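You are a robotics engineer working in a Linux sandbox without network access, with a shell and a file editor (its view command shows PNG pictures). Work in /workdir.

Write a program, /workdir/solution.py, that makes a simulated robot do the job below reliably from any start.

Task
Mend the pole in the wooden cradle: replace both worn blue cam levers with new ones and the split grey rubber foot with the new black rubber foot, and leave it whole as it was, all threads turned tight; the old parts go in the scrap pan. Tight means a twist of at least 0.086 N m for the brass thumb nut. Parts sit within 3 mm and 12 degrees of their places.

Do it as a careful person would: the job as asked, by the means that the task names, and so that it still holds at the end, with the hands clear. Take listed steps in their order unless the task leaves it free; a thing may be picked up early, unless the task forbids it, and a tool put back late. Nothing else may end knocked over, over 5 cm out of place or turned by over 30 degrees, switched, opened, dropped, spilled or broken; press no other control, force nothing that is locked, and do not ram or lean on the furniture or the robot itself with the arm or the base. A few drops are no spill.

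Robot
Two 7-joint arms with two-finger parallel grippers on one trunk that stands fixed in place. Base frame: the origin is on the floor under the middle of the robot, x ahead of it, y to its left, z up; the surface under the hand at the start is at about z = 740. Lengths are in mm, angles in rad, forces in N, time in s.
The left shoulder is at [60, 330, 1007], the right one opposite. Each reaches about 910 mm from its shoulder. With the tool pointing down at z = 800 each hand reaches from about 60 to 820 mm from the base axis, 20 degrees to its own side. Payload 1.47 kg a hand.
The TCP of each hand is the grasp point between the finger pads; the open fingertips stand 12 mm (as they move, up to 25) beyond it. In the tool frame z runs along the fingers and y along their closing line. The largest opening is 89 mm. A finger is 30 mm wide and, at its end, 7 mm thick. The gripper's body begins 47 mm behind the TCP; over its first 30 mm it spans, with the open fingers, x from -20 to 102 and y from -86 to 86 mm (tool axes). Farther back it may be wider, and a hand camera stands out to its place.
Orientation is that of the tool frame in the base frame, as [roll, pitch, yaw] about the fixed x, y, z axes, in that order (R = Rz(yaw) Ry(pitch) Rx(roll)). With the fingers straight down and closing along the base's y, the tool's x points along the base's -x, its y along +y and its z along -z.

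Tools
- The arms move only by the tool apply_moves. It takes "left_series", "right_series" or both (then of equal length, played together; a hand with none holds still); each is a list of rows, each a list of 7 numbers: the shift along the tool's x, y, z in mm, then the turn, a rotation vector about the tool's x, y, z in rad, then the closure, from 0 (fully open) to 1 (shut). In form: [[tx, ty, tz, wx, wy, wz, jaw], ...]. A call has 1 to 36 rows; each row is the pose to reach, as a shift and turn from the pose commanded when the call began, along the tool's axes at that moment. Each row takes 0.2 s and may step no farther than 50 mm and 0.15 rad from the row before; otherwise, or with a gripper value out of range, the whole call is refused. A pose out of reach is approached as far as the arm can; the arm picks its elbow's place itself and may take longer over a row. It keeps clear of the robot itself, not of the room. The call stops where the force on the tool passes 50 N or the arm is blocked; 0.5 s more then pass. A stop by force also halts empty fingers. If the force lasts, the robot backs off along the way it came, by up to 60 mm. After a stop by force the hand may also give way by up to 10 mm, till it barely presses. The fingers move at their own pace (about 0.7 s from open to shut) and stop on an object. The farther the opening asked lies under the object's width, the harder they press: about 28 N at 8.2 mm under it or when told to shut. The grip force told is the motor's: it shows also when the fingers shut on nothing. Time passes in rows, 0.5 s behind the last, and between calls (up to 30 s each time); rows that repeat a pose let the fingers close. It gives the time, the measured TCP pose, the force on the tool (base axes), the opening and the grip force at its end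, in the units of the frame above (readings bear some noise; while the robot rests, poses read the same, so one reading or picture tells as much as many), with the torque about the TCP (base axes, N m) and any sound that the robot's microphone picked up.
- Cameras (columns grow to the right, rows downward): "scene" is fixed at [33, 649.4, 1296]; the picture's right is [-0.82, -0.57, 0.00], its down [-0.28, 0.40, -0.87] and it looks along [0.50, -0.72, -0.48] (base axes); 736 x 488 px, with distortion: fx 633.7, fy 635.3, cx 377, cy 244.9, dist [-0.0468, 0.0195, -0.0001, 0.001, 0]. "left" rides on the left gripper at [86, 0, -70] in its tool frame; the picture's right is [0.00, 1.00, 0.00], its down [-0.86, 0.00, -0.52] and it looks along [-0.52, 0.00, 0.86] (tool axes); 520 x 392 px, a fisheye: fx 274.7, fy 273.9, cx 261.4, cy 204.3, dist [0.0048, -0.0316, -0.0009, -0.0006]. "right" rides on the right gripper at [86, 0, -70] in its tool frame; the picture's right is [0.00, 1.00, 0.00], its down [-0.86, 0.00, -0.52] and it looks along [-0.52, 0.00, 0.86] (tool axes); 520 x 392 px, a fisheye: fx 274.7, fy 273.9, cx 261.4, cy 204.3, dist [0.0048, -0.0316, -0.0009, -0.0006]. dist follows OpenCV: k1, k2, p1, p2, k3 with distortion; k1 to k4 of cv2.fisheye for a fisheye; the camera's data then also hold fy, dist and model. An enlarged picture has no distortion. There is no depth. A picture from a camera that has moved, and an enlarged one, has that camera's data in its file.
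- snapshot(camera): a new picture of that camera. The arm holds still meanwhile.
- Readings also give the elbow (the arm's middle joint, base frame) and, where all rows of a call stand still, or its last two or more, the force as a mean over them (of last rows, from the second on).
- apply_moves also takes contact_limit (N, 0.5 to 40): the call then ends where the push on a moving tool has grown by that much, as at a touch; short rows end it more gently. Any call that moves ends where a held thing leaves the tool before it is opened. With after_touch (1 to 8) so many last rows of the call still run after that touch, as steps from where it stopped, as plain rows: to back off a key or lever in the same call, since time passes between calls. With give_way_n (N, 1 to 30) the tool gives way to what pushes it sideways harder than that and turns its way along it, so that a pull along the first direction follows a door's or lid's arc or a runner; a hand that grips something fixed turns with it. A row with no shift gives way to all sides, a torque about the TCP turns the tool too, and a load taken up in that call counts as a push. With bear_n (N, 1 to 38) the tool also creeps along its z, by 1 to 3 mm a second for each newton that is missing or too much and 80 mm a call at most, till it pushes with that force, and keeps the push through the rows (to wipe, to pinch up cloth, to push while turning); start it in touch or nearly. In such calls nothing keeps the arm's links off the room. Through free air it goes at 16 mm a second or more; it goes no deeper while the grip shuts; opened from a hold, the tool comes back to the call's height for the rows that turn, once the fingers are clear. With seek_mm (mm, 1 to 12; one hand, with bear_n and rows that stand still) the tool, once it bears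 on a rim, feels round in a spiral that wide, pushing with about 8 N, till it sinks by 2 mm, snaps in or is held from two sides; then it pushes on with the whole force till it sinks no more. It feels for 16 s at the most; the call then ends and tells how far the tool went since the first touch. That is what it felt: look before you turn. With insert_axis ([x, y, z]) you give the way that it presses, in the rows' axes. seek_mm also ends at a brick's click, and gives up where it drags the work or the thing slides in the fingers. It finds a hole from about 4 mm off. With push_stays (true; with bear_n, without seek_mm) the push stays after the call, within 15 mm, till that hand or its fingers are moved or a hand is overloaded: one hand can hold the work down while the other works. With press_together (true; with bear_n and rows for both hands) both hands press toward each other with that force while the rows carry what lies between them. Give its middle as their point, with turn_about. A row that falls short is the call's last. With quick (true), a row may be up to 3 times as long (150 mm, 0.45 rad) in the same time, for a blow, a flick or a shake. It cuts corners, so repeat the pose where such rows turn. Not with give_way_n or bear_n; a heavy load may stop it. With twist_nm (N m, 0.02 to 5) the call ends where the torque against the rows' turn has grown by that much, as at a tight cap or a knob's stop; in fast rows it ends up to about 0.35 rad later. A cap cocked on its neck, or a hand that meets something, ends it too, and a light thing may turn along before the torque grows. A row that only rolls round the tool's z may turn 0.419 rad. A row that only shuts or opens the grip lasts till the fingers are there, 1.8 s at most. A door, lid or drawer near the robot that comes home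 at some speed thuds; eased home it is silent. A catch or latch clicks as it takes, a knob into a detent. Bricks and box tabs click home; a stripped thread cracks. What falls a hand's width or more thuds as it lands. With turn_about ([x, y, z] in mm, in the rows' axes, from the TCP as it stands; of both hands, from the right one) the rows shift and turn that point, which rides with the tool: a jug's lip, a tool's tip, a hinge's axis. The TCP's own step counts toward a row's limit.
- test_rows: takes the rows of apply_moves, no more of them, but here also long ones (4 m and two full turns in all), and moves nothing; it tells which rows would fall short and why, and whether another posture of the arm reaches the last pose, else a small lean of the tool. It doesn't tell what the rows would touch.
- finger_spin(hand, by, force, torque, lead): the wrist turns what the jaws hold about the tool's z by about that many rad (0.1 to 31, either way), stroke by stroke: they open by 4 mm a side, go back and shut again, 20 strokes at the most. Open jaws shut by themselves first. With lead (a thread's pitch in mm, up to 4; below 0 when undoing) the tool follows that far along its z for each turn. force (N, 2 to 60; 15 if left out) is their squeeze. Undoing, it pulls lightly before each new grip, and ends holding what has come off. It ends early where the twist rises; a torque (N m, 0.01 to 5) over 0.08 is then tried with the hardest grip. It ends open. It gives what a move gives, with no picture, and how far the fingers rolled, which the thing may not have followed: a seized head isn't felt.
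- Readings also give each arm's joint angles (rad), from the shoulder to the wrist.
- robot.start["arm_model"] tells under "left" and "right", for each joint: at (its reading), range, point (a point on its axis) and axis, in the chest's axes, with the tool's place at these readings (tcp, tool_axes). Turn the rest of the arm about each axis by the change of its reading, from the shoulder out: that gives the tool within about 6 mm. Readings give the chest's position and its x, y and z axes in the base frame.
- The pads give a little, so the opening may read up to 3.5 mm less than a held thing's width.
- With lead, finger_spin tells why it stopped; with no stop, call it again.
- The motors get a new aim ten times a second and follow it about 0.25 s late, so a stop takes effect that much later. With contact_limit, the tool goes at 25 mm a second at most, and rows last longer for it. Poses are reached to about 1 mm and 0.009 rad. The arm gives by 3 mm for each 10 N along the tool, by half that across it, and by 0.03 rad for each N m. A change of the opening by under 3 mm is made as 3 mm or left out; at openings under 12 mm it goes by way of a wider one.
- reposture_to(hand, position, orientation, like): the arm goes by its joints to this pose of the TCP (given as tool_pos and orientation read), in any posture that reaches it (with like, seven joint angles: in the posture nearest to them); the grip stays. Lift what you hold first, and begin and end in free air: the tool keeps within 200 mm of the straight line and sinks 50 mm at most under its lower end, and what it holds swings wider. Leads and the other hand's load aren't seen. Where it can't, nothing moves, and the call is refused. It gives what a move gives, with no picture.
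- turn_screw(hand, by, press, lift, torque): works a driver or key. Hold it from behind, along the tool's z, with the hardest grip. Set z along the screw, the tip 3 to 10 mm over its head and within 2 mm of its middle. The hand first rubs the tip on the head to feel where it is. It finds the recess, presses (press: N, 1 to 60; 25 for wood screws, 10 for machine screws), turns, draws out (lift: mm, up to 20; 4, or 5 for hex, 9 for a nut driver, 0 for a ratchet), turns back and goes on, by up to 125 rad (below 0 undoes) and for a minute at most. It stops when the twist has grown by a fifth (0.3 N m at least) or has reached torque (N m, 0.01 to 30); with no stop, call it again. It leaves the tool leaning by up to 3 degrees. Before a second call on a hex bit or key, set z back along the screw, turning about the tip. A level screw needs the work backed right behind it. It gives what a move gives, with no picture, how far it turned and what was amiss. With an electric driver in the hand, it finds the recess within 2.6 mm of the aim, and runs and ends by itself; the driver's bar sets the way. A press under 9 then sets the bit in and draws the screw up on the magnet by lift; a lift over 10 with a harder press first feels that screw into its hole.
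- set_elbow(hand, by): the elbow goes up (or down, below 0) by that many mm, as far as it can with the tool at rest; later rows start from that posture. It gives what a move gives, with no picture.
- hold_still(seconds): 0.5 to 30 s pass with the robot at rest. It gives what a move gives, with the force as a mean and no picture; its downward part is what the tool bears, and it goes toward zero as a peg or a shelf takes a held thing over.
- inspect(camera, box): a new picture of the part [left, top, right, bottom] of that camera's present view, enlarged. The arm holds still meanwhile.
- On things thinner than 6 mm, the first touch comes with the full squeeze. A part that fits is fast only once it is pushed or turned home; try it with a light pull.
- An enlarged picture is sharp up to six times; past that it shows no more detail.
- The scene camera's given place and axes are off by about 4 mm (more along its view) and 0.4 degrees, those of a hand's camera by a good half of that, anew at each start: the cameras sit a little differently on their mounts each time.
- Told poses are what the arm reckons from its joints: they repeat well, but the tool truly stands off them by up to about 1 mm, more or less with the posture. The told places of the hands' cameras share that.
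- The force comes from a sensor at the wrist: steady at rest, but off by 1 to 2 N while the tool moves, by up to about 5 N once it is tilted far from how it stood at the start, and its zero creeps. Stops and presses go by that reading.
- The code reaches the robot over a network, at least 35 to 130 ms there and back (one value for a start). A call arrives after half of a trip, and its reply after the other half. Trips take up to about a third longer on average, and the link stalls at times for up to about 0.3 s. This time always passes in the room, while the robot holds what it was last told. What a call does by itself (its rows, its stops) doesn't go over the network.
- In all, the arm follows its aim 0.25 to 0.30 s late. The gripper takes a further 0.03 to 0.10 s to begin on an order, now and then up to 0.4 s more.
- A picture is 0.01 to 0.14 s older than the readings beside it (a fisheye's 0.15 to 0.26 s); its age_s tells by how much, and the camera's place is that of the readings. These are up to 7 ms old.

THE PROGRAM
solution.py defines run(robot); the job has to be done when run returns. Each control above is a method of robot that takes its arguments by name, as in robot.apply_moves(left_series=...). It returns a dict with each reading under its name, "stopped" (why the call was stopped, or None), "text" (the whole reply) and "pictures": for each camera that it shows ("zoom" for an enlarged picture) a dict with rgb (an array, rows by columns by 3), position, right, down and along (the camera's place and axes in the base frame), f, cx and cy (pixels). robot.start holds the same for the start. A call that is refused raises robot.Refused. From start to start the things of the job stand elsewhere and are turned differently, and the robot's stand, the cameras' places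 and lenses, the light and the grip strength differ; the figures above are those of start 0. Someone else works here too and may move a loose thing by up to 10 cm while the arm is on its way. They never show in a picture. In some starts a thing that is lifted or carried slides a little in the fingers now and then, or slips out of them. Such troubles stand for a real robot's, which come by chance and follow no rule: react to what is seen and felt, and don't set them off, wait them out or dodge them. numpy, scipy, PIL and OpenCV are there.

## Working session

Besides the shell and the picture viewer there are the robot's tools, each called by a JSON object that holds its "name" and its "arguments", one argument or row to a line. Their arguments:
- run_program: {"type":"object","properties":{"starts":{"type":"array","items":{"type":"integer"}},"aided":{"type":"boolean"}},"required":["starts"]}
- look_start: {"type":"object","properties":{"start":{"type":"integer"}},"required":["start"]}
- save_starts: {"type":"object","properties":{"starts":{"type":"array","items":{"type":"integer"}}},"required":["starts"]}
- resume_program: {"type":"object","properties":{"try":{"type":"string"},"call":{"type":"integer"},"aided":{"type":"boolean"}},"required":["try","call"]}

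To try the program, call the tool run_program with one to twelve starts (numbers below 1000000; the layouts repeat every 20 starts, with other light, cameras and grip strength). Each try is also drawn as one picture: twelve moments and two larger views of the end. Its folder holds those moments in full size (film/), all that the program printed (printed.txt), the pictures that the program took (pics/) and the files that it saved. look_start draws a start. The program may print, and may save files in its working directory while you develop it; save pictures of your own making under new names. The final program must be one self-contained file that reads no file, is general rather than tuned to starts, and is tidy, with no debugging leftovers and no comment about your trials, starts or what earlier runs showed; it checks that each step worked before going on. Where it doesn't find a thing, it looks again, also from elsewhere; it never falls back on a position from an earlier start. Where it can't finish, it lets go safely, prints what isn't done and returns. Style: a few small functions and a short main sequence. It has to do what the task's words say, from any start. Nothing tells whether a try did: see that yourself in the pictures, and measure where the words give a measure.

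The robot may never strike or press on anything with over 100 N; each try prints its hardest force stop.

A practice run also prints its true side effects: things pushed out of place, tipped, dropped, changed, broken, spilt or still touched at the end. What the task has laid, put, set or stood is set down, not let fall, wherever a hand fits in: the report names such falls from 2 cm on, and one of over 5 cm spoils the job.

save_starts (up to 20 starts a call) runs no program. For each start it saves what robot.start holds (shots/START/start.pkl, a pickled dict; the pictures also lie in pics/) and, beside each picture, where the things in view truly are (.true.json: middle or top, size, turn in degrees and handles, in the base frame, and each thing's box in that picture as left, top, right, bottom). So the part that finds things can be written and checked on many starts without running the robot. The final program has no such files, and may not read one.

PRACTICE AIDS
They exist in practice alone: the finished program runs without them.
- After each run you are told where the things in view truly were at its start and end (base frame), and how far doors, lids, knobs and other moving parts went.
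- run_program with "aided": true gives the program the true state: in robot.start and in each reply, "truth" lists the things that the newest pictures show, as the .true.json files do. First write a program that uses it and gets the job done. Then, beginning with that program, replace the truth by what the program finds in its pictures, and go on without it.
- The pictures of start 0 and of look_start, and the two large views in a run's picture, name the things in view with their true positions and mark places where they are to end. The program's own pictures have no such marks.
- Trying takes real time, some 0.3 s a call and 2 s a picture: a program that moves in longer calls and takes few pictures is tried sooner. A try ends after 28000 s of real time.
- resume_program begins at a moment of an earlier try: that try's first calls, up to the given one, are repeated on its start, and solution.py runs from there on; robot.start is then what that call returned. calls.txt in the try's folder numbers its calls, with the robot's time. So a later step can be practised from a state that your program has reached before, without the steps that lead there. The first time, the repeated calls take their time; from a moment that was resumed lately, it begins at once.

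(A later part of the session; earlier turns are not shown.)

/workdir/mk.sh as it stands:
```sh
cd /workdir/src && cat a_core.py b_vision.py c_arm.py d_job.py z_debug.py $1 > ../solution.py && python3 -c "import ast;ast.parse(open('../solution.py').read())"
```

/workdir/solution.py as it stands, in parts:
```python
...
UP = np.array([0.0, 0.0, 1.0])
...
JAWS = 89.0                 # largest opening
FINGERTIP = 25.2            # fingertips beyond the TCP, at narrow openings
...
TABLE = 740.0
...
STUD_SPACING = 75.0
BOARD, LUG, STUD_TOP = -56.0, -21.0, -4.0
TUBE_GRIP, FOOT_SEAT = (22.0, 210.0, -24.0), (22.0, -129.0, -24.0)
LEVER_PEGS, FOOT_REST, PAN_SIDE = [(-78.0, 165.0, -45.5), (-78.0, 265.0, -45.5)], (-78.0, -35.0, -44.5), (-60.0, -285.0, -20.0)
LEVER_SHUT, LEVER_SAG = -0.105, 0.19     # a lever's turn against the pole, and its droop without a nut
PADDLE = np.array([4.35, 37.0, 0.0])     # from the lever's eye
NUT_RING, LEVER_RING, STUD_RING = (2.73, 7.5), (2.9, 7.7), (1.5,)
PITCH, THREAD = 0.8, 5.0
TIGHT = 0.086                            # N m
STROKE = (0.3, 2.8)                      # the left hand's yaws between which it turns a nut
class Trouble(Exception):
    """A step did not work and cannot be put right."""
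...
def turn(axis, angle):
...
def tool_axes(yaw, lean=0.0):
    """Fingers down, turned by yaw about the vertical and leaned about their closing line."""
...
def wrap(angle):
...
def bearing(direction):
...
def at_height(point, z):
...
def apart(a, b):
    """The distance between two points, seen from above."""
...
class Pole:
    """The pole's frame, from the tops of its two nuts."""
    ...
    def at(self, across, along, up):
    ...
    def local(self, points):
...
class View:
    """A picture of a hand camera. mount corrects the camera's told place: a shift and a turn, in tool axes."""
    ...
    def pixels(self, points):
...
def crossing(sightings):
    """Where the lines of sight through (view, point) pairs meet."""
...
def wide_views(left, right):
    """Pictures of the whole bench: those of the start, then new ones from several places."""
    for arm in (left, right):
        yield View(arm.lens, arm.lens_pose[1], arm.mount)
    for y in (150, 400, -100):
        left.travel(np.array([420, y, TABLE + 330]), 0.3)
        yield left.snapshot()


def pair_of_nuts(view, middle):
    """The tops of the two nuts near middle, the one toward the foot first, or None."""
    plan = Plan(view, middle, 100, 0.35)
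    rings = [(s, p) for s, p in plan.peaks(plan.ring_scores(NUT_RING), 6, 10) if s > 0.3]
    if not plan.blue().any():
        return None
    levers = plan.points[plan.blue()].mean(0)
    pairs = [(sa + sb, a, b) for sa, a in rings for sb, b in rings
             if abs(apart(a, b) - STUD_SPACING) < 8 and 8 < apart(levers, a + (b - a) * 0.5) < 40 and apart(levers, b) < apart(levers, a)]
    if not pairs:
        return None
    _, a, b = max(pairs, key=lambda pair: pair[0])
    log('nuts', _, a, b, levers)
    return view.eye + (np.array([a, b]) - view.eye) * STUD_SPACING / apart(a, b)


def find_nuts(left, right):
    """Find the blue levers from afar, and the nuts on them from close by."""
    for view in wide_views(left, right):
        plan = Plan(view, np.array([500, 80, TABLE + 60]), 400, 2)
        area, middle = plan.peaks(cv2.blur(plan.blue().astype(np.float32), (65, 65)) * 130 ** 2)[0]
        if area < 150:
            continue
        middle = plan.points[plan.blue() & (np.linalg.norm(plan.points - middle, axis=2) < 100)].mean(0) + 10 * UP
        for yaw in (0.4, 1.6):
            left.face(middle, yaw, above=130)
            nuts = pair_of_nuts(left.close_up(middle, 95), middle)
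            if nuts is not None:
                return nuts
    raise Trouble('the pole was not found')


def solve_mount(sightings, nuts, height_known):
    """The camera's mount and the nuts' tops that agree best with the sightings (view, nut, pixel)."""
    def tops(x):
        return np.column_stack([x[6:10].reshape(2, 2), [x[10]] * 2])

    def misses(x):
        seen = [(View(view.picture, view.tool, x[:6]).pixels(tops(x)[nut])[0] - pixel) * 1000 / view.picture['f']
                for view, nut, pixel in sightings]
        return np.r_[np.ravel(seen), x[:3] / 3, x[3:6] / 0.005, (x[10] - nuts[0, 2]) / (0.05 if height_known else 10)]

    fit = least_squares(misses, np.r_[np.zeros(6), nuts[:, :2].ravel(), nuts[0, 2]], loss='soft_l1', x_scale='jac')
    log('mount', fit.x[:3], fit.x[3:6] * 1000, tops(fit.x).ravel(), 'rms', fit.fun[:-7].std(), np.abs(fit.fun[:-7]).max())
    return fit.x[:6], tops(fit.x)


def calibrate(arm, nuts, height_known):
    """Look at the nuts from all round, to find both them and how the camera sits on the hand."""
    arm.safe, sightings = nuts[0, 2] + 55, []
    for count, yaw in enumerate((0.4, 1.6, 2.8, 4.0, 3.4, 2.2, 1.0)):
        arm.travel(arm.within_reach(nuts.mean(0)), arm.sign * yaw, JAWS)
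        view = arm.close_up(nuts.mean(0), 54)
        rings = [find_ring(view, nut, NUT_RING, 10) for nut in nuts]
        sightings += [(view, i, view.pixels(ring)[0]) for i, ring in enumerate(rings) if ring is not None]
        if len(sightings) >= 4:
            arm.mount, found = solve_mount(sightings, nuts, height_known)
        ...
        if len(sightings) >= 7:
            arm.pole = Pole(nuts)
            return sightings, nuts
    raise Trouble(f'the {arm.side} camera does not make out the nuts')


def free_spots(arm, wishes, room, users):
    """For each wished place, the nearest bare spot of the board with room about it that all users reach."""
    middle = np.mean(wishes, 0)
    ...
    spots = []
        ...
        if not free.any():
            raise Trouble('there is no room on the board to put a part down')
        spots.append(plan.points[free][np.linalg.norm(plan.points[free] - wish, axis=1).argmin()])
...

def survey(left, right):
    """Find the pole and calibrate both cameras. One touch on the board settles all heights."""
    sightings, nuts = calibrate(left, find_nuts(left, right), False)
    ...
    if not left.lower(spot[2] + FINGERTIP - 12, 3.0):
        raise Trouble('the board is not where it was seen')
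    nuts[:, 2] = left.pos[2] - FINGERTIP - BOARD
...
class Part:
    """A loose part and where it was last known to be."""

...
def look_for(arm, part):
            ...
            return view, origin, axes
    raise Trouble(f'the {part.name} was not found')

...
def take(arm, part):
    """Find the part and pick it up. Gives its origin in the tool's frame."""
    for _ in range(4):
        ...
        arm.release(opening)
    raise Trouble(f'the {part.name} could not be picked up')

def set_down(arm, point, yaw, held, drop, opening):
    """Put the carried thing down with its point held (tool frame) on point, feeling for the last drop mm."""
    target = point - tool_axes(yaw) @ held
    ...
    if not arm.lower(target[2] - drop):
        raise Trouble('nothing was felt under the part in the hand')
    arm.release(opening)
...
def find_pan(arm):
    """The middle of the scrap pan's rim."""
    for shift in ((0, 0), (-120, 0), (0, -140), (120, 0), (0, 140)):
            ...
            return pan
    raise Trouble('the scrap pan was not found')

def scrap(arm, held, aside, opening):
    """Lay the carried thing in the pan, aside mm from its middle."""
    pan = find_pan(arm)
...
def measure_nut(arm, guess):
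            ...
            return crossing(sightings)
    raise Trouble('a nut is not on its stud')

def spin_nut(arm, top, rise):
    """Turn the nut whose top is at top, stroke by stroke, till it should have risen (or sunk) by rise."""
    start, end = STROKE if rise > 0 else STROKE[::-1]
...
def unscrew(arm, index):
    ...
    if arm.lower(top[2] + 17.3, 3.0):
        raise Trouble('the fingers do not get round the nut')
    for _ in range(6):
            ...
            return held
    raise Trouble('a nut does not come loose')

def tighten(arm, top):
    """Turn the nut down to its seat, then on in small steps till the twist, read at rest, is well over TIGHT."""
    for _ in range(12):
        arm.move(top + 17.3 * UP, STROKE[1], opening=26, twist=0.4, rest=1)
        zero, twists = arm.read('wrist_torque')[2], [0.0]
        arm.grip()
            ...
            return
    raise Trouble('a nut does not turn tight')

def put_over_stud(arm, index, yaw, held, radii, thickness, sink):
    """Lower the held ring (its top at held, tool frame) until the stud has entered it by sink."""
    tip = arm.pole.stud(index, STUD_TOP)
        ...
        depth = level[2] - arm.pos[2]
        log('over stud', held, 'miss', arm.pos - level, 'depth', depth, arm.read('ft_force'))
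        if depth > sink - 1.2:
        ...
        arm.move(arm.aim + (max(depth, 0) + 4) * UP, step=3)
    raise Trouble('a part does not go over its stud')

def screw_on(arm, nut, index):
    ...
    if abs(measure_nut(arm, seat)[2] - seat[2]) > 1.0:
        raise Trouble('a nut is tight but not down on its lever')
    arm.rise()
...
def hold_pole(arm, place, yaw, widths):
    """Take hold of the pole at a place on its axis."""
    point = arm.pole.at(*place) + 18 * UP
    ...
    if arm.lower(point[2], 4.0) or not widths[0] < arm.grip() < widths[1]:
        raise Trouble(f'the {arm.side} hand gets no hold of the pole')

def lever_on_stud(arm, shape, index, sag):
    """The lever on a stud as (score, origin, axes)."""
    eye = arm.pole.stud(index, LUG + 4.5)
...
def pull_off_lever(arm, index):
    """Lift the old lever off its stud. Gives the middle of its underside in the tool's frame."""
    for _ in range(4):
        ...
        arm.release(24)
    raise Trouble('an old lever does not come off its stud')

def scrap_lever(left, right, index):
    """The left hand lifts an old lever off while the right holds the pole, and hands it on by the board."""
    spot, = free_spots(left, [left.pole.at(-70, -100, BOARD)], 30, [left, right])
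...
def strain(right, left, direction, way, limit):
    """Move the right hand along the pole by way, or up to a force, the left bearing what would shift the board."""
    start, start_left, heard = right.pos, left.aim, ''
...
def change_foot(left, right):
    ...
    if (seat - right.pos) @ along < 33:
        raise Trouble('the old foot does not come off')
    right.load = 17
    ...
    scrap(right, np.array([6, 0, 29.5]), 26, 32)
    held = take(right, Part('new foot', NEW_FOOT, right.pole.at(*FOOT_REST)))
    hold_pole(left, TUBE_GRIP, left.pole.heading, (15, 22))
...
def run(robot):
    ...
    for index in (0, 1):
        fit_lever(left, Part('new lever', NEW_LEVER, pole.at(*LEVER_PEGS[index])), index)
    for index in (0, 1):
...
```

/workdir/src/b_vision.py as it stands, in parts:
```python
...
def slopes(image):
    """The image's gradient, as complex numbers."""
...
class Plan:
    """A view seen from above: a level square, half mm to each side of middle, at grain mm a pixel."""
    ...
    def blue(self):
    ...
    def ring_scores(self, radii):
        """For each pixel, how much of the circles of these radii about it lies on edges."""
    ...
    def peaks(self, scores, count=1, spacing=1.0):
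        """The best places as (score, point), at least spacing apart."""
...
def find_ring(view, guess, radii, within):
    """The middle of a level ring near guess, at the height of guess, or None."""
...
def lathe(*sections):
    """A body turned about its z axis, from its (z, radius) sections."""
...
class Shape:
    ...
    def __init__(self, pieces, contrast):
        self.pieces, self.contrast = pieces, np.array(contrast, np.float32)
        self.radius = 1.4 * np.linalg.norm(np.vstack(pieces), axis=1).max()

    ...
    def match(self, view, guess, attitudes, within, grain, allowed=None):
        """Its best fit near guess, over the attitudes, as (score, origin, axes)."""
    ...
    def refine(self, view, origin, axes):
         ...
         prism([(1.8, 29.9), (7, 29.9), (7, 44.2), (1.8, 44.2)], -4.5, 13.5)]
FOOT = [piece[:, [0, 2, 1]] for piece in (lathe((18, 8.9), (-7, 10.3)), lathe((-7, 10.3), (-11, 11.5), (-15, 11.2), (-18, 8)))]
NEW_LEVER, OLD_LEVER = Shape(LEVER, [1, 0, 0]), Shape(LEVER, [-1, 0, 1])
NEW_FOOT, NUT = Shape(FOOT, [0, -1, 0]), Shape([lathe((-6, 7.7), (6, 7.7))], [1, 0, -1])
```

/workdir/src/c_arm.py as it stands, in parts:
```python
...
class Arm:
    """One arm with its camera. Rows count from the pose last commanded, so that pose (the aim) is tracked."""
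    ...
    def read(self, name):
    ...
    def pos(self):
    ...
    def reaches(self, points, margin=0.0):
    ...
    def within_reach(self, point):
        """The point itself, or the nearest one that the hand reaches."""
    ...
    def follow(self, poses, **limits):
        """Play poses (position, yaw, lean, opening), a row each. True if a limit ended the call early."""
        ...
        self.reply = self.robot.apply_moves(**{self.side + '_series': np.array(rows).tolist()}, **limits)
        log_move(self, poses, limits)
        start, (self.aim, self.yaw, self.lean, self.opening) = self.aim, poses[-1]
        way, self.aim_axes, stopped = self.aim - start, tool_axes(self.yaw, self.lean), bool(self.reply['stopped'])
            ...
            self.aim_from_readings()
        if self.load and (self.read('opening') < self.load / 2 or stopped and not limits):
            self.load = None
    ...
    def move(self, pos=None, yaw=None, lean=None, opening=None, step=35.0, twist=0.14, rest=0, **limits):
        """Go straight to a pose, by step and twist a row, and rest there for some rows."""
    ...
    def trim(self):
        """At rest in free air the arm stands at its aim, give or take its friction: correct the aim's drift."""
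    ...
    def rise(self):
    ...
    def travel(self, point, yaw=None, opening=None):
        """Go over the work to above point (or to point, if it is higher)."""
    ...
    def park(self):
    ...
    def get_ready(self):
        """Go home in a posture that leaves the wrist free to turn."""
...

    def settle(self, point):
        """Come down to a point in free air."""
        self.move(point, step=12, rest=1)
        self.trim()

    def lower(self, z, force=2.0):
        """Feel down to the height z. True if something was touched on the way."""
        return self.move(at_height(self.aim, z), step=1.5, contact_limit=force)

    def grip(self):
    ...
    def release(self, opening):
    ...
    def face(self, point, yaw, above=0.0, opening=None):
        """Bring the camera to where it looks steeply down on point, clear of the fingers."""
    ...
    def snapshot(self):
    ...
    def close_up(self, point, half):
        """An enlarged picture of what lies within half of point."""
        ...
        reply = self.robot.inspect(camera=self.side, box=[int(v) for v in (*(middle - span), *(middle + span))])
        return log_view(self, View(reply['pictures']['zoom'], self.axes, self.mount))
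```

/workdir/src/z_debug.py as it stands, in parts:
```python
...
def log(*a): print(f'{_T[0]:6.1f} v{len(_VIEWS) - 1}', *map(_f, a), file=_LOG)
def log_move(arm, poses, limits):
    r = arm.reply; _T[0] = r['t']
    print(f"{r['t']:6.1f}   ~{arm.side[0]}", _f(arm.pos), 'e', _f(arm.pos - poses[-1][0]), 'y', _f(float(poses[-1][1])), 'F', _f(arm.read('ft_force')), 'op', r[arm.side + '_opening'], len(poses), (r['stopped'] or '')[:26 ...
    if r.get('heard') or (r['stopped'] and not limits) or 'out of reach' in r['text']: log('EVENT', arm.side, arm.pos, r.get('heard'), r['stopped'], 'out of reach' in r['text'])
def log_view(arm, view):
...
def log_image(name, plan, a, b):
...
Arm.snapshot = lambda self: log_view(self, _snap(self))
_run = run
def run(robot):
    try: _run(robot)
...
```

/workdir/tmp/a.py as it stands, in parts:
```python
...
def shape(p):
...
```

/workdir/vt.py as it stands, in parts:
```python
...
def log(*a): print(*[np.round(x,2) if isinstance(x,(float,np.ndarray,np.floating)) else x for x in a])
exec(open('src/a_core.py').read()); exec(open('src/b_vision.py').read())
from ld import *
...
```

```bash
cd /workdir && cp -r src tmp/src_016 && python3 - <<'E'
import re
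def sub(path, old, new):
    s=open(path).read(); assert s.count(old)==1,(path,old,s.count(old)); open(path,'w').write(s.replace(old,new))
sub('src/b_vision.py', "(lathe((18, 8.9), (-7, 10.3)), lathe((-7, 10.3), (-11, 11.5), (-15, 11.2), (-18, 8)))", "(lathe((18, 9.1), (-7, 10.7)), lathe((-7, 10.7), (-12, 11.9), (-15, 11.8), (-18, 9.6)))")
sub('src/c_arm.py', "        log_move(self, poses, limits)\n", "        log_move(self, poses, limits)\n")
sub('src/c_arm.py', "if self.load and (self.read('opening') < self.load / 2 or stopped and not limits):", "if self.load and self.read('opening') < self.load / 2:")
sub('src/c_arm.py', '''    def settle(self, point):
        """Come down to a point in free air."""
        self.move(point, step=12, rest=1)
        self.trim()

    def lower(self, z, force=2.0):
        """Feel down to the height z. True if something was touched on the way."""
        return self.move(at_height(self.aim, z), step=1.5, contact_limit=force)
''', '''    def lower(self, z, near=12.0, force=3.0):
        """Feel down to the height z, slowly over the last near mm. True if something was touched on the way."""
        if self.aim[2] > z + near + 1:
            if self.move(at_height(self.aim, z + near), step=4.5, rest=1, contact_limit=4.0):
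                return True
            self.trim()
        return self.move(at_height(self.aim, z), step=1.5, contact_limit=force)

    def creep(self, z, force):
        """Go up or down to the height z in small steps, till the force against it, read at rest, passes force."""
        zero, way = self.read('ft_force')[2], np.sign(z - self.aim[2])
        while way * (z - self.aim[2]) > 0:
            self.move(self.aim + 0.8 * way * UP, rest=1)
            if way * (zero - self.read('ft_force')[2]) > force:
                return True
        return False
''')
sub('src/c_arm.py', "return log_view(self, View(reply['pictures']['zoom'], self.axes, self.mount))", "return View(reply['pictures']['zoom'], self.axes, self.mount)")
sub('src/z_debug.py', "_run = run\n", "_close = Arm.close_up\nArm.close_up = lambda self, *a: log_view(self, _close(self, *a))\n_run = run\n")
E
cat > src/d_job.py <<'E'


# ---------------------------------------------------------------- the pole and the cameras

def wide_views(left, right):
    """Pictures of the whole bench: those of the start, then new ones from several places."""
    for arm in (left, right):
        yield View(arm.lens, arm.lens_pose[1], arm.mount)
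    for y in (150, 400, -100):
        left.travel(np.array([420, y, TABLE + 330]), 0.3)
        yield left.snapshot()


def pair_of_nuts(view, middle):
    """The tops of the two nuts near middle, the one toward the foot first, or None."""
    plan = Plan(view, middle, 100, 0.35)
    rings = [(s, p) for s, p in plan.peaks(plan.ring_scores(NUT_RING), 6, 10) if s > 0.3]
    if not plan.blue().any():
        return None
    levers = plan.points[plan.blue()].mean(0)
    pairs = [(sa + sb, a, b) for sa, a in rings for sb, b in rings
             if abs(apart(a, b) - STUD_SPACING) < 8 and 8 < apart(levers, a + (b - a) * 0.5) < 40 and apart(levers, b) < apart(levers, a)]
    if not pairs:
        return None
    _, a, b = max(pairs, key=lambda pair: pair[0])
    log('nuts', _, a, b, levers)
    return view.eye + (np.array([a, b]) - view.eye) * STUD_SPACING / apart(a, b)


def find_nuts(left, right):
    """Find the blue levers from afar, and the nuts on them from close by."""
    for view in wide_views(left, right):
        plan = Plan(view, np.array([500, 80, TABLE + 60]), 400, 2)
        area, middle = plan.peaks(cv2.blur(plan.blue().astype(np.float32), (65, 65)) * 130 ** 2)[0]
        if area < 150:
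            continue
        middle = plan.points[plan.blue() & (np.linalg.norm(plan.points - middle, axis=2) < 100)].mean(0) + 10 * UP
        for yaw in (0.4, 1.6):
            left.face(middle, yaw, above=130)
            nuts = pair_of_nuts(left.close_up(middle, 95), middle)
            if nuts is not None:
                return nuts
    raise Trouble('the pole was not found')


def solve_mount(sightings, nuts, height_known):
    """The camera's mount and the nuts' tops that agree best with the sightings (view, nut, pixel)."""
    def tops(x):
        return np.column_stack([x[6:10].reshape(2, 2), [x[10]] * 2])

    def misses(x):
        seen = [(View(view.picture, view.tool, x[:6]).pixels(tops(x)[nut])[0] - pixel) * 1000 / view.picture['f']
                for view, nut, pixel in sightings]
        return np.r_[np.ravel(seen), x[:6] / [4, 3, 5, 0.005, 0.005, 0.005], (apart(*tops(x)) - STUD_SPACING) / 0.05,
                     (x[10] - nuts[0, 2]) / (0.05 if height_known else 10)]

    fit = least_squares(misses, np.r_[np.zeros(6), nuts[:, :2].ravel(), nuts[0, 2]], loss='soft_l1', x_scale='jac')
    log('mount', fit.x[:3], fit.x[3:6] * 1000, tops(fit.x).ravel(), 'rms', fit.fun[:-8].std(), np.abs(fit.fun[:-8]).max())
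    return fit.x[:6], tops(fit.x)


def calibrate(arm, nuts, height_known):
    """Look at the nuts from all round, to find both them and how the camera sits on the hand."""
    arm.safe, sightings = nuts[0, 2] + 55, []
    for yaw in (0.4, 1.6, 2.8, 4.0, 3.4, 2.2, 1.0):
        arm.travel(arm.within_reach(nuts.mean(0)), arm.sign * yaw, JAWS)
        view = arm.close_up(nuts.mean(0), 54)
        rings = [find_ring(view, nut, NUT_RING, 10) for nut in nuts]
        sightings += [(view, i, view.pixels(ring)[0]) for i, ring in enumerate(rings) if ring is not None]
        if len(sightings) >= 4:
            arm.mount, found = solve_mount(sightings, nuts, height_known)
            nuts = np.array([at_height(p, nuts[0, 2]) for p in found]) if height_known else found
        if len(sightings) >= 7:
            arm.pole = Pole(nuts)
            return sightings, nuts
    raise Trouble(f'the {arm.side} camera does not make out the nuts')


def free_spots(arm, wishes, room, users):
    """For each wished place, the nearest bare spot of the board with room about it that all users reach."""
    middle = np.mean(wishes, 0)
    arm.face(middle, arm.pole.heading - np.pi / 2 + 0.3 * arm.sign, above=190)
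    plan = Plan(arm.snapshot(), middle, 240, 2)
    across, along, _ = arm.pole.local(plan.points).transpose(2, 0, 1)
    bare = (np.abs(slopes(plan.level)).max(2) < 0.07) & plan.seen & (across > -130) & (across < 0)
    _, labels = cv2.connectedComponents(bare.astype(np.uint8), connectivity=4)
    bare &= labels == np.bincount(labels[bare], minlength=1).argmax()
    clearance = cv2.distanceTransform(bare.astype(np.uint8), cv2.DIST_L2, 5) * plan.grain
    for user in users:
        clearance *= user.reaches(plan.points, 30)
    log_image('free', plan, bare, clearance > room)
    spots = []
    for wish in wishes:
        cost = np.linalg.norm(plan.points - wish, axis=2) + 20 * np.maximum(room - clearance, 0)
        best = np.unravel_index(np.where(clearance > 0.6 * room, cost, np.inf).argmin(), cost.shape)
        if clearance[best] <= 0.6 * room:
            raise Trouble('there is no room on the board to put a part down')
        spots.append(plan.points[best])
        log('spot', spots[-1], arm.pole.local(spots[-1]), clearance[best])
        clearance = np.minimum(clearance, np.linalg.norm(plan.points - spots[-1], axis=2) - room)
    return spots


def survey(left, right):
    """Find the pole and calibrate both cameras. One touch on the board settles all heights."""
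    sightings, nuts = calibrate(left, find_nuts(left, right), False)
    spot, = free_spots(left, [left.pole.at(-65, 40, BOARD)], 25, [left])
    left.travel(spot, np.pi / 2, 0.0)
    if not left.lower(spot[2] + FINGERTIP - 14, near=28):
        raise Trouble('the board is not where it was seen')
    log('board', left.pos[2] - FINGERTIP, spot[2])
    nuts[:, 2] = left.pos[2] - FINGERTIP - BOARD
    left.mount, nuts = solve_mount(sightings, nuts, True)
    left.pole, left.safe = Pole(nuts), nuts[0, 2] + 55
    left.park()
    calibrate(right, nuts, True)
    right.park()


# ---------------------------------------------------------------- loose parts

class Part:
    """A loose part and where it was last known to be."""

    def __init__(self, name, shape, place):
        self.name, self.shape, self.place = name, shape, place


def look_for(arm, part):
    """Where the part lies, as (origin, axes): first where it was left, then all round."""
    pole = arm.pole
    attitudes = [turn('z', a) for a in np.arange(0, 2 * np.pi, 0.1 if part.shape is not NUT else 7)]
    yaw = pole.heading - (np.pi if part.shape is NEW_FOOT else 0)

    def off_the_pole(points):
        return np.abs(pole.local(points)[..., 0] - 15) > 25

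    def candidates():
        yield part.place
        for shift in ((0, 0), (0, 140), (0, -140), (-110, 0), (110, 0)):
            middle = part.place + pole.axes @ [*shift, 0]
            arm.face(middle, yaw, above=190)
            score, place, _ = part.shape.match(arm.snapshot(), middle, attitudes, 125, 1.0, off_the_pole)
            log('wide', part.name, score, place)
            if score > 0.55:
                yield place

    for place in candidates():
        arm.face(place, yaw)
        view = arm.close_up(place, part.shape.radius + 8)
        score, origin, axes = part.shape.refine(view, *part.shape.match(view, place, attitudes, 14, 0.7)[1:])
        log('close', part.name, score, origin, bearing(axes[:, 1]))
        if score > 0.6:
            return origin, axes
    raise Trouble(f'the {part.name} was not found')


def measure_ring(arm, guess, radii):
    """The middle of the ring under the hand, seen from two sides as the hand turns, or None."""
    sightings = []
    for yaw in sorted(arm.sign * np.array(STROKE), key=lambda y: abs(y - arm.yaw)) + [arm.sign * np.mean(STROKE)]:
        arm.move(yaw=yaw, twist=0.4, rest=2)
        view = arm.close_up(guess, 20)
        ring = find_ring(view, guess, radii, 10)
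        sightings += [] if ring is None else [(view, ring)]
        if len(sightings) == 2:
            log('measured', crossing(sightings), arm.pole.local(crossing(sightings)))
            return crossing(sightings)
    return None


def take(arm, part):
    """Find the part and pick it up. Gives its origin in the tool's frame."""
    for attempt in range(5):
        origin, axes = look_for(arm, part)
        part.place, heading = origin, bearing(axes[:, 1])
        if part.shape is NEW_FOOT:
            point, yaw, width, opening = origin + axes @ [0, -5, 18.5], heading + np.pi, 17.0, 45
        else:
            radii, top = (NUT_RING, 6.0) if part.shape is NUT else (LEVER_RING, 4.5)
            arm.travel(arm.within_reach(origin))
            ring = measure_ring(arm, origin + top * UP, radii)
            if ring is None:
                continue
            origin = ring - top * UP
            if part.shape is NUT:
                point, yaw, width, opening = ring + 17.5 * UP, STROKE[1] - 0.6 * attempt, 15.5, 26
            else:
                point, yaw, width, opening = origin + axes @ PADDLE + 31.3 * UP, heading, 5.5, 20
        log('take', part.name, origin, point, yaw)
        arm.travel(point, yaw, opening)
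        if not arm.lower(point[2]) and abs(arm.grip() - width) < 3:
            arm.load, held = width, arm.axes.T @ (origin - arm.pos)
            arm.move(arm.aim + 14 * UP, step=3)
            return held
        log('EVENT missed', part.name, arm.pos - point, arm.read('opening'))
        arm.release(opening)
    raise Trouble(f'the {part.name} could not be picked up')


def deliver(arm, part, put, held=None):
    """Take the part, unless it is held, and hand it to put. If it slips out on the way, find it and go again."""
    for _ in range(4):
        try:
            return put(take(arm, part) if held is None else held)
        except Slipped:
            log('EVENT SLIPPED', part.name, arm.pos)
            part.place, held = at_height(arm.pos, arm.pole.origin[2] + BOARD + part.shape.rest), None
    raise Trouble(f'the {part.name} keeps slipping out of the fingers')


def set_down(arm, point, yaw, held, drop, opening):
    """Put the carried thing down with its point held (tool frame) on point, feeling for the last drop mm."""
    target = point - tool_axes(yaw) @ held
    arm.travel(target, yaw)
    if not arm.lower(target[2] - drop, near=2 * drop, force=2.0):
        raise Trouble('nothing was felt under the part in the hand')
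    log('set down', arm.pos - target)
    arm.release(opening)
    arm.rise()


def find_pan(arm):
    """The middle of the scrap pan's rim."""
    for shift in ((0, 0), (-120, 0), (0, -140), (120, 0), (0, 140)):
        middle = arm.pole.at(*np.add(PAN_SIDE, (*shift, 0)))
        arm.face(middle, arm.pole.heading - np.pi, above=230)
        plan = Plan(arm.snapshot(), middle, 260, 2)
        score, pan = plan.peaks(plan.ring_scores([63]))[0]
        log('pan', score, pan)
        if score > 0.55:
            return pan
    raise Trouble('the scrap pan was not found')


def scrap(arm, held, aside, opening):
    """Lay the carried thing in the pan, aside mm from its middle."""
    pan = find_pan(arm)
    set_down(arm, pan + arm.pole.axes @ [aside, 0, -34], arm.pole.heading - np.pi, held, 28, opening)
    log('EVENT pan moved', pan) if apart(find_pan(arm), pan) > 10 else None


# ---------------------------------------------------------------- nuts

def measure_nut(arm, guess):
    top = measure_ring(arm, guess, NUT_RING)
    if top is None:
        raise Trouble('a nut is not on its stud')
    return top


def spin_nut(arm, top, rise):
    """Turn the nut whose top is at top, stroke by stroke, till it should have risen (or sunk) by rise."""
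    start, end = STROKE if rise > 0 else STROKE[::-1]
    lead = PITCH * (end - start) / (2 * np.pi) * UP
    for count in range(int(np.ceil(rise / lead[2]))):
        point = top + 17.3 * UP + count * lead
        arm.move(point, start, opening=26, twist=0.4, rest=1)
        poses = [(point + share * lead, start + share * (end - start), 0, 0) for share in (0, *np.linspace(0, 1, 8), 1, 1)]
        arm.follow(poses + [(point + lead, end, 0, 26)])


def unscrew(arm, index):
    """Run a nut up its thread till it rises no more, and lift it off. Gives its middle in the tool's frame."""
    seat = arm.pole.stud(index)
    arm.travel(seat, STROKE[1], 26)
    top = measure_nut(arm, seat)
    arm.travel(top)
    if arm.lower(top[2] + 17.3):
        raise Trouble('the fingers do not get round the nut')
    for _ in range(6):
        last, to_go = top, seat[2] + THREAD - top[2]
        spin_nut(arm, top, max(to_go, 0.6))
        top = measure_nut(arm, top + max(to_go, 0) * UP)
        if top[2] - seat[2] > THREAD - 1 and top[2] - last[2] < 0.3:
            arm.move(top + 17.3 * UP, rest=1)
            arm.load = arm.grip()
            held = arm.axes.T @ (top - 6 * UP - arm.pos)
            if not arm.creep(arm.aim[2] + 6, 1.5):
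                return held
            log('EVENT nut holds')
            arm.move(top + 17.3 * UP, step=2)
            arm.release(26)
    raise Trouble('a nut does not come loose')


def tighten(arm, top):
    """Turn the nut down to its seat, then on in small steps till the twist, read at rest, is well over TIGHT."""
    for _ in range(12):
        arm.move(top + 17.3 * UP, STROKE[1], opening=26, twist=0.4, rest=1)
        zero, twists = arm.read('wrist_torque')[2], [0.0]
        arm.grip()
        seated = arm.move(yaw=STROKE[0] + 0.2, twist=0.1, twist_nm=TIGHT)
        while seated and len(twists) < 12 and min(twists[-2:]) < 1.5 * TIGHT:
            arm.move(yaw=arm.yaw - 0.04, rest=1)
            twists.append(arm.read('wrist_torque')[2] - zero)
        log('tighten', seated, STROKE[1] - arm.yaw, np.array(twists) * 10)
        arm.release(26)
        if min(twists[-2:]) >= 1.5 * TIGHT:
            return
    raise Trouble('a nut does not turn tight')


def put_over_stud(arm, index, yaw, held, radii, thickness, sink):
    """Lower the held ring (its top at held, tool frame) until the stud has entered it by sink."""
    tip = arm.pole.stud(index, STUD_TOP)
    for _ in range(6):
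        hover = tip + (thickness + 10) * UP - tool_axes(yaw) @ (held + [10, 0, 0])
        arm.travel(hover, yaw)
        arm.move(hover, step=12, rest=2)
        view = arm.close_up(hover + tool_axes(yaw) @ (held + [5, 0, 8]), 22)
        stud, ring = find_ring(view, tip, STUD_RING, 4), find_ring(view, arm.pos + arm.axes @ held, radii, 7)
        if stud is None or ring is None:
            continue
        log('in hand', held, arm.axes.T @ (ring - arm.pos))
        held, tip = arm.axes.T @ (ring - arm.pos), stud
        level = tip + thickness * UP - arm.axes @ held
        arm.move(level + 8 * UP, step=12, rest=1)
        arm.trim()
        arm.move(level + 4 * UP, rest=1)
        arm.creep(level[2] - sink - 3, 2.5)
        depth = level[2] - arm.pos[2]
        log('over stud', held, 'miss', arm.pos - level, 'depth', depth, arm.read('ft_force'))
        if depth > 0.88 * sink - 1:
            return tip
        log('EVENT not over stud', depth)
        held[2] -= min(depth, 0)
        arm.move(arm.aim + (max(depth, 0) + 4) * UP, step=3)
    raise Trouble('a part does not go over its stud')


def take_off_nut(arm, index, spot):
    nut = Part('nut', NUT, spot + 6 * UP)
    deliver(arm, nut, lambda held: set_down(arm, spot + 6 * UP, STROKE[1], held, 8, 26), unscrew(arm, index))
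    return Part('nut', NUT, spot + 6 * UP)


def screw_on(arm, nut, index):
    tip = deliver(arm, nut, lambda held: put_over_stud(arm, index, STROKE[1], held - 6 * UP, NUT_RING, 12, 3))
    arm.release(26)
    seat = at_height(tip, arm.pole.origin[2])
    top = measure_nut(arm, seat + THREAD * UP)
    spin_nut(arm, top, seat[2] + 1.0 - top[2])
    tighten(arm, measure_nut(arm, seat + 0.7 * UP))
    if abs(measure_nut(arm, seat)[2] - seat[2]) > 1.0:
        raise Trouble('a nut is tight but not down on its lever')
    arm.rise()
    lever_on_stud(arm, NEW_LEVER, index, 0)


# ---------------------------------------------------------------- levers

def hold_pole(arm, place, yaw, widths):
    """Take hold of the pole at a place on its axis."""
    point = arm.pole.at(*place) + 18 * UP
    arm.travel(point, yaw, 45)
    if arm.lower(point[2], force=4.0) or not widths[0] < arm.grip() < widths[1]:
        raise Trouble(f'the {arm.side} hand gets no hold of the pole')


def lever_on_stud(arm, shape, index, sag):
    """The lever on a stud as (score, origin, axes)."""
    eye = arm.pole.stud(index, LUG + 4.5)
    arm.face(eye + 18 * arm.pole.axes[:, 1], arm.pole.heading)
    view = arm.close_up(eye + 18 * arm.pole.axes[:, 1], 45)
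    attitudes = [arm.pole.axes @ turn('z', a) @ turn('x', -sag) for a in np.arange(-0.4, 1.2, 0.03)]
    fit = shape.match(view, eye, attitudes, 4, 0.35)
    log('on stud', fit[0], fit[1] - eye, wrap(bearing(fit[2][:, 1]) - arm.pole.heading))
    return fit


def pull_off_lever(arm, index):
    """Lift the old lever off its stud. Gives its origin in the tool's frame."""
    for _ in range(4):
        score, origin, axes = lever_on_stud(arm, OLD_LEVER, index, LEVER_SAG)
        if score < 0.5:
            continue
        paddle = origin + axes @ (PADDLE + 13.5 * UP)
        arm.travel(paddle, bearing(axes[:, 1]), 24)
        if arm.lower(paddle[2] + FINGERTIP - 8, force=2.0):
            arm.move(arm.aim + UP)
        if abs(arm.grip() - 5.5) < 2:
            arm.load, held, start = 5.5, arm.axes.T @ (origin + axes @ [2, 18, -9] - arm.pos), arm.aim
            if not arm.move(start + 22 * UP, step=1.5, contact_limit=8):
                return held
            arm.move(start, step=3)
        log('EVENT lever stays')
        arm.release(24)
    raise Trouble('an old lever does not come off its stud')


def scrap_lever(left, right, index):
    """The left hand lifts an old lever off while the right holds the pole, and hands it on by the board."""
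    spot, = free_spots(left, [left.pole.at(-70, -100, BOARD)], 36, [left, right])
    left.travel(left.pole.stud(index) + 60 * left.pole.axes[:, 1], left.pole.heading)
    hold_pole(right, np.add(FOOT_SEAT, (0, -6, 0)), right.pole.heading, (19, 26))
    held = pull_off_lever(left, index)
    right.release(45)
    right.park()
    set_down(left, spot - 4 * left.pole.axes[:, 1], left.pole.heading, held, 10, 20)
    left.park()
    lever = Part('old lever', OLD_LEVER, spot + right.pole.axes @ [0, -22, 4.5])
    deliver(right, lever, lambda held: scrap(right, held + [-18, 0, 4.5], -30 + 24 * index, 14))
    right.park()


def fit_lever(arm, lever, index):
    yaw = arm.pole.heading + LEVER_SHUT
    deliver(arm, lever, lambda held: put_over_stud(arm, index, yaw, held - 4.5 * UP, LEVER_RING, 9, STUD_TOP - LUG))
    arm.release(14)
    arm.rise()
    lever_on_stud(arm, NEW_LEVER, index, LEVER_SAG)


# ---------------------------------------------------------------- foot

def strain(right, left, direction, way, limit):
    """Move the right hand along the pole by way, or up to a force, the left bearing what would shift the board."""
    start, start_left, heard = right.pos, left.aim, ''
    zero, zero_left = right.read('ft_force'), left.read('ft_force')
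    for _ in range(60):
        right.move(right.aim + 3 * direction, rest=1)
        force, gone = (zero - right.read('ft_force')) @ direction, (right.pos - start) @ direction
        heard += str(right.reply.get('heard', ''))
        log('strain', force, gone, heard, (left.read('ft_force') - zero_left) @ direction, left.pos - start_left, right.read('opening'))
        if gone > way or force > limit or 'snap' in heard:
            break
        if force > 10 or apart(left.aim, start_left) > 1:
            left.move(rest=1)
            surplus = force - (left.read('ft_force') - zero_left) @ direction
            left.move(start_left if force < 5 else left.aim - 3 * direction * (surplus > 10), step=6)
    while apart(right.aim, right.pos) > 3 or apart(left.aim, start_left) > 1:
        for arm, end in ((right, right.pos), (left, start_left)):
            slack = (end - arm.aim) @ direction
            arm.move(arm.aim + np.clip(slack, -6, 6) * direction)
    return heard


def change_foot(left, right):
    heading, along = right.pole.heading, right.pole.axes[:, 1]
    hold_pole(left, TUBE_GRIP, left.pole.heading, (15, 22))
    hold_pole(right, np.add(FOOT_SEAT, (0, -6, 0)), heading - np.pi, (19, 26))
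    seat = right.pos
    strain(right, left, -along, 36, 44)
    if (seat - right.pos) @ along < 33:
        raise Trouble('the old foot does not come off')
    right.load = 17
    left.release(45)
    left.park()
    scrap(right, np.array([6, 0, 29.5]), 26, 32)
    held = take(right, Part('new foot', NEW_FOOT, right.pole.at(*FOOT_REST)))
    hold_pole(left, TUBE_GRIP, left.pole.heading, (15, 22))
    home = right.pole.at(*FOOT_SEAT) - tool_axes(heading - np.pi) @ held
    right.travel(home - 38 * along, heading - np.pi)
    right.lower(home[2])
    right.close_up(right.pos + right.axes @ held + 20 * along, 45)
    right.move(home - 6 * along, step=2, contact_limit=5)
    heard = strain(right, left, along, 30, 44)
    log('foot', right.pos - home, heard)
    for arm in (right, left):
        arm.release(45)
        arm.rise()
    seat = right.pole.at(*FOOT_SEAT)
    right.face(seat, heading - np.pi)
    log('foot seen', *NEW_FOOT.match(right.close_up(seat, 40), seat, [right.pole.axes], 12, 0.3)[:2], seat)
    for arm in (right, left):
        arm.park()


# ---------------------------------------------------------------- the job

def run(robot):
    left, right = Arm(robot, 'left'), Arm(robot, 'right')
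    left.get_ready()
    right.get_ready()
    survey(left, right)
    pole = left.pole
    spots = free_spots(left, [pole.at(-70, 35, BOARD), pole.at(-70, 100, BOARD)], 25, [left])
    nuts = [take_off_nut(left, index, spots[index]) for index in (0, 1)]
    for index in (0, 1):
        scrap_lever(left, right, index)
    for index in (0, 1):
        fit_lever(left, Part('new lever', NEW_LEVER, pole.at(*LEVER_PEGS[index])), index)
    for index in (0, 1):
        screw_on(left, nuts[index], index)
    change_foot(left, right)
E
python3 - <<'E'
def sub(path, old, new):
    s=open(path).read(); assert s.count(old)==1,(path,old,s.count(old)); open(path,'w').write(s.replace(old,new))
sub('/workdir/src/b_vision.py',"        self.radius = 1.4","        self.rest = -np.vstack(pieces)[:, 2].min()\n        self.radius = 1.4")
E
sh mk.sh && python3 -m pyflakes solution.py 2>/dev/null | head
```

```text
(no output)
```

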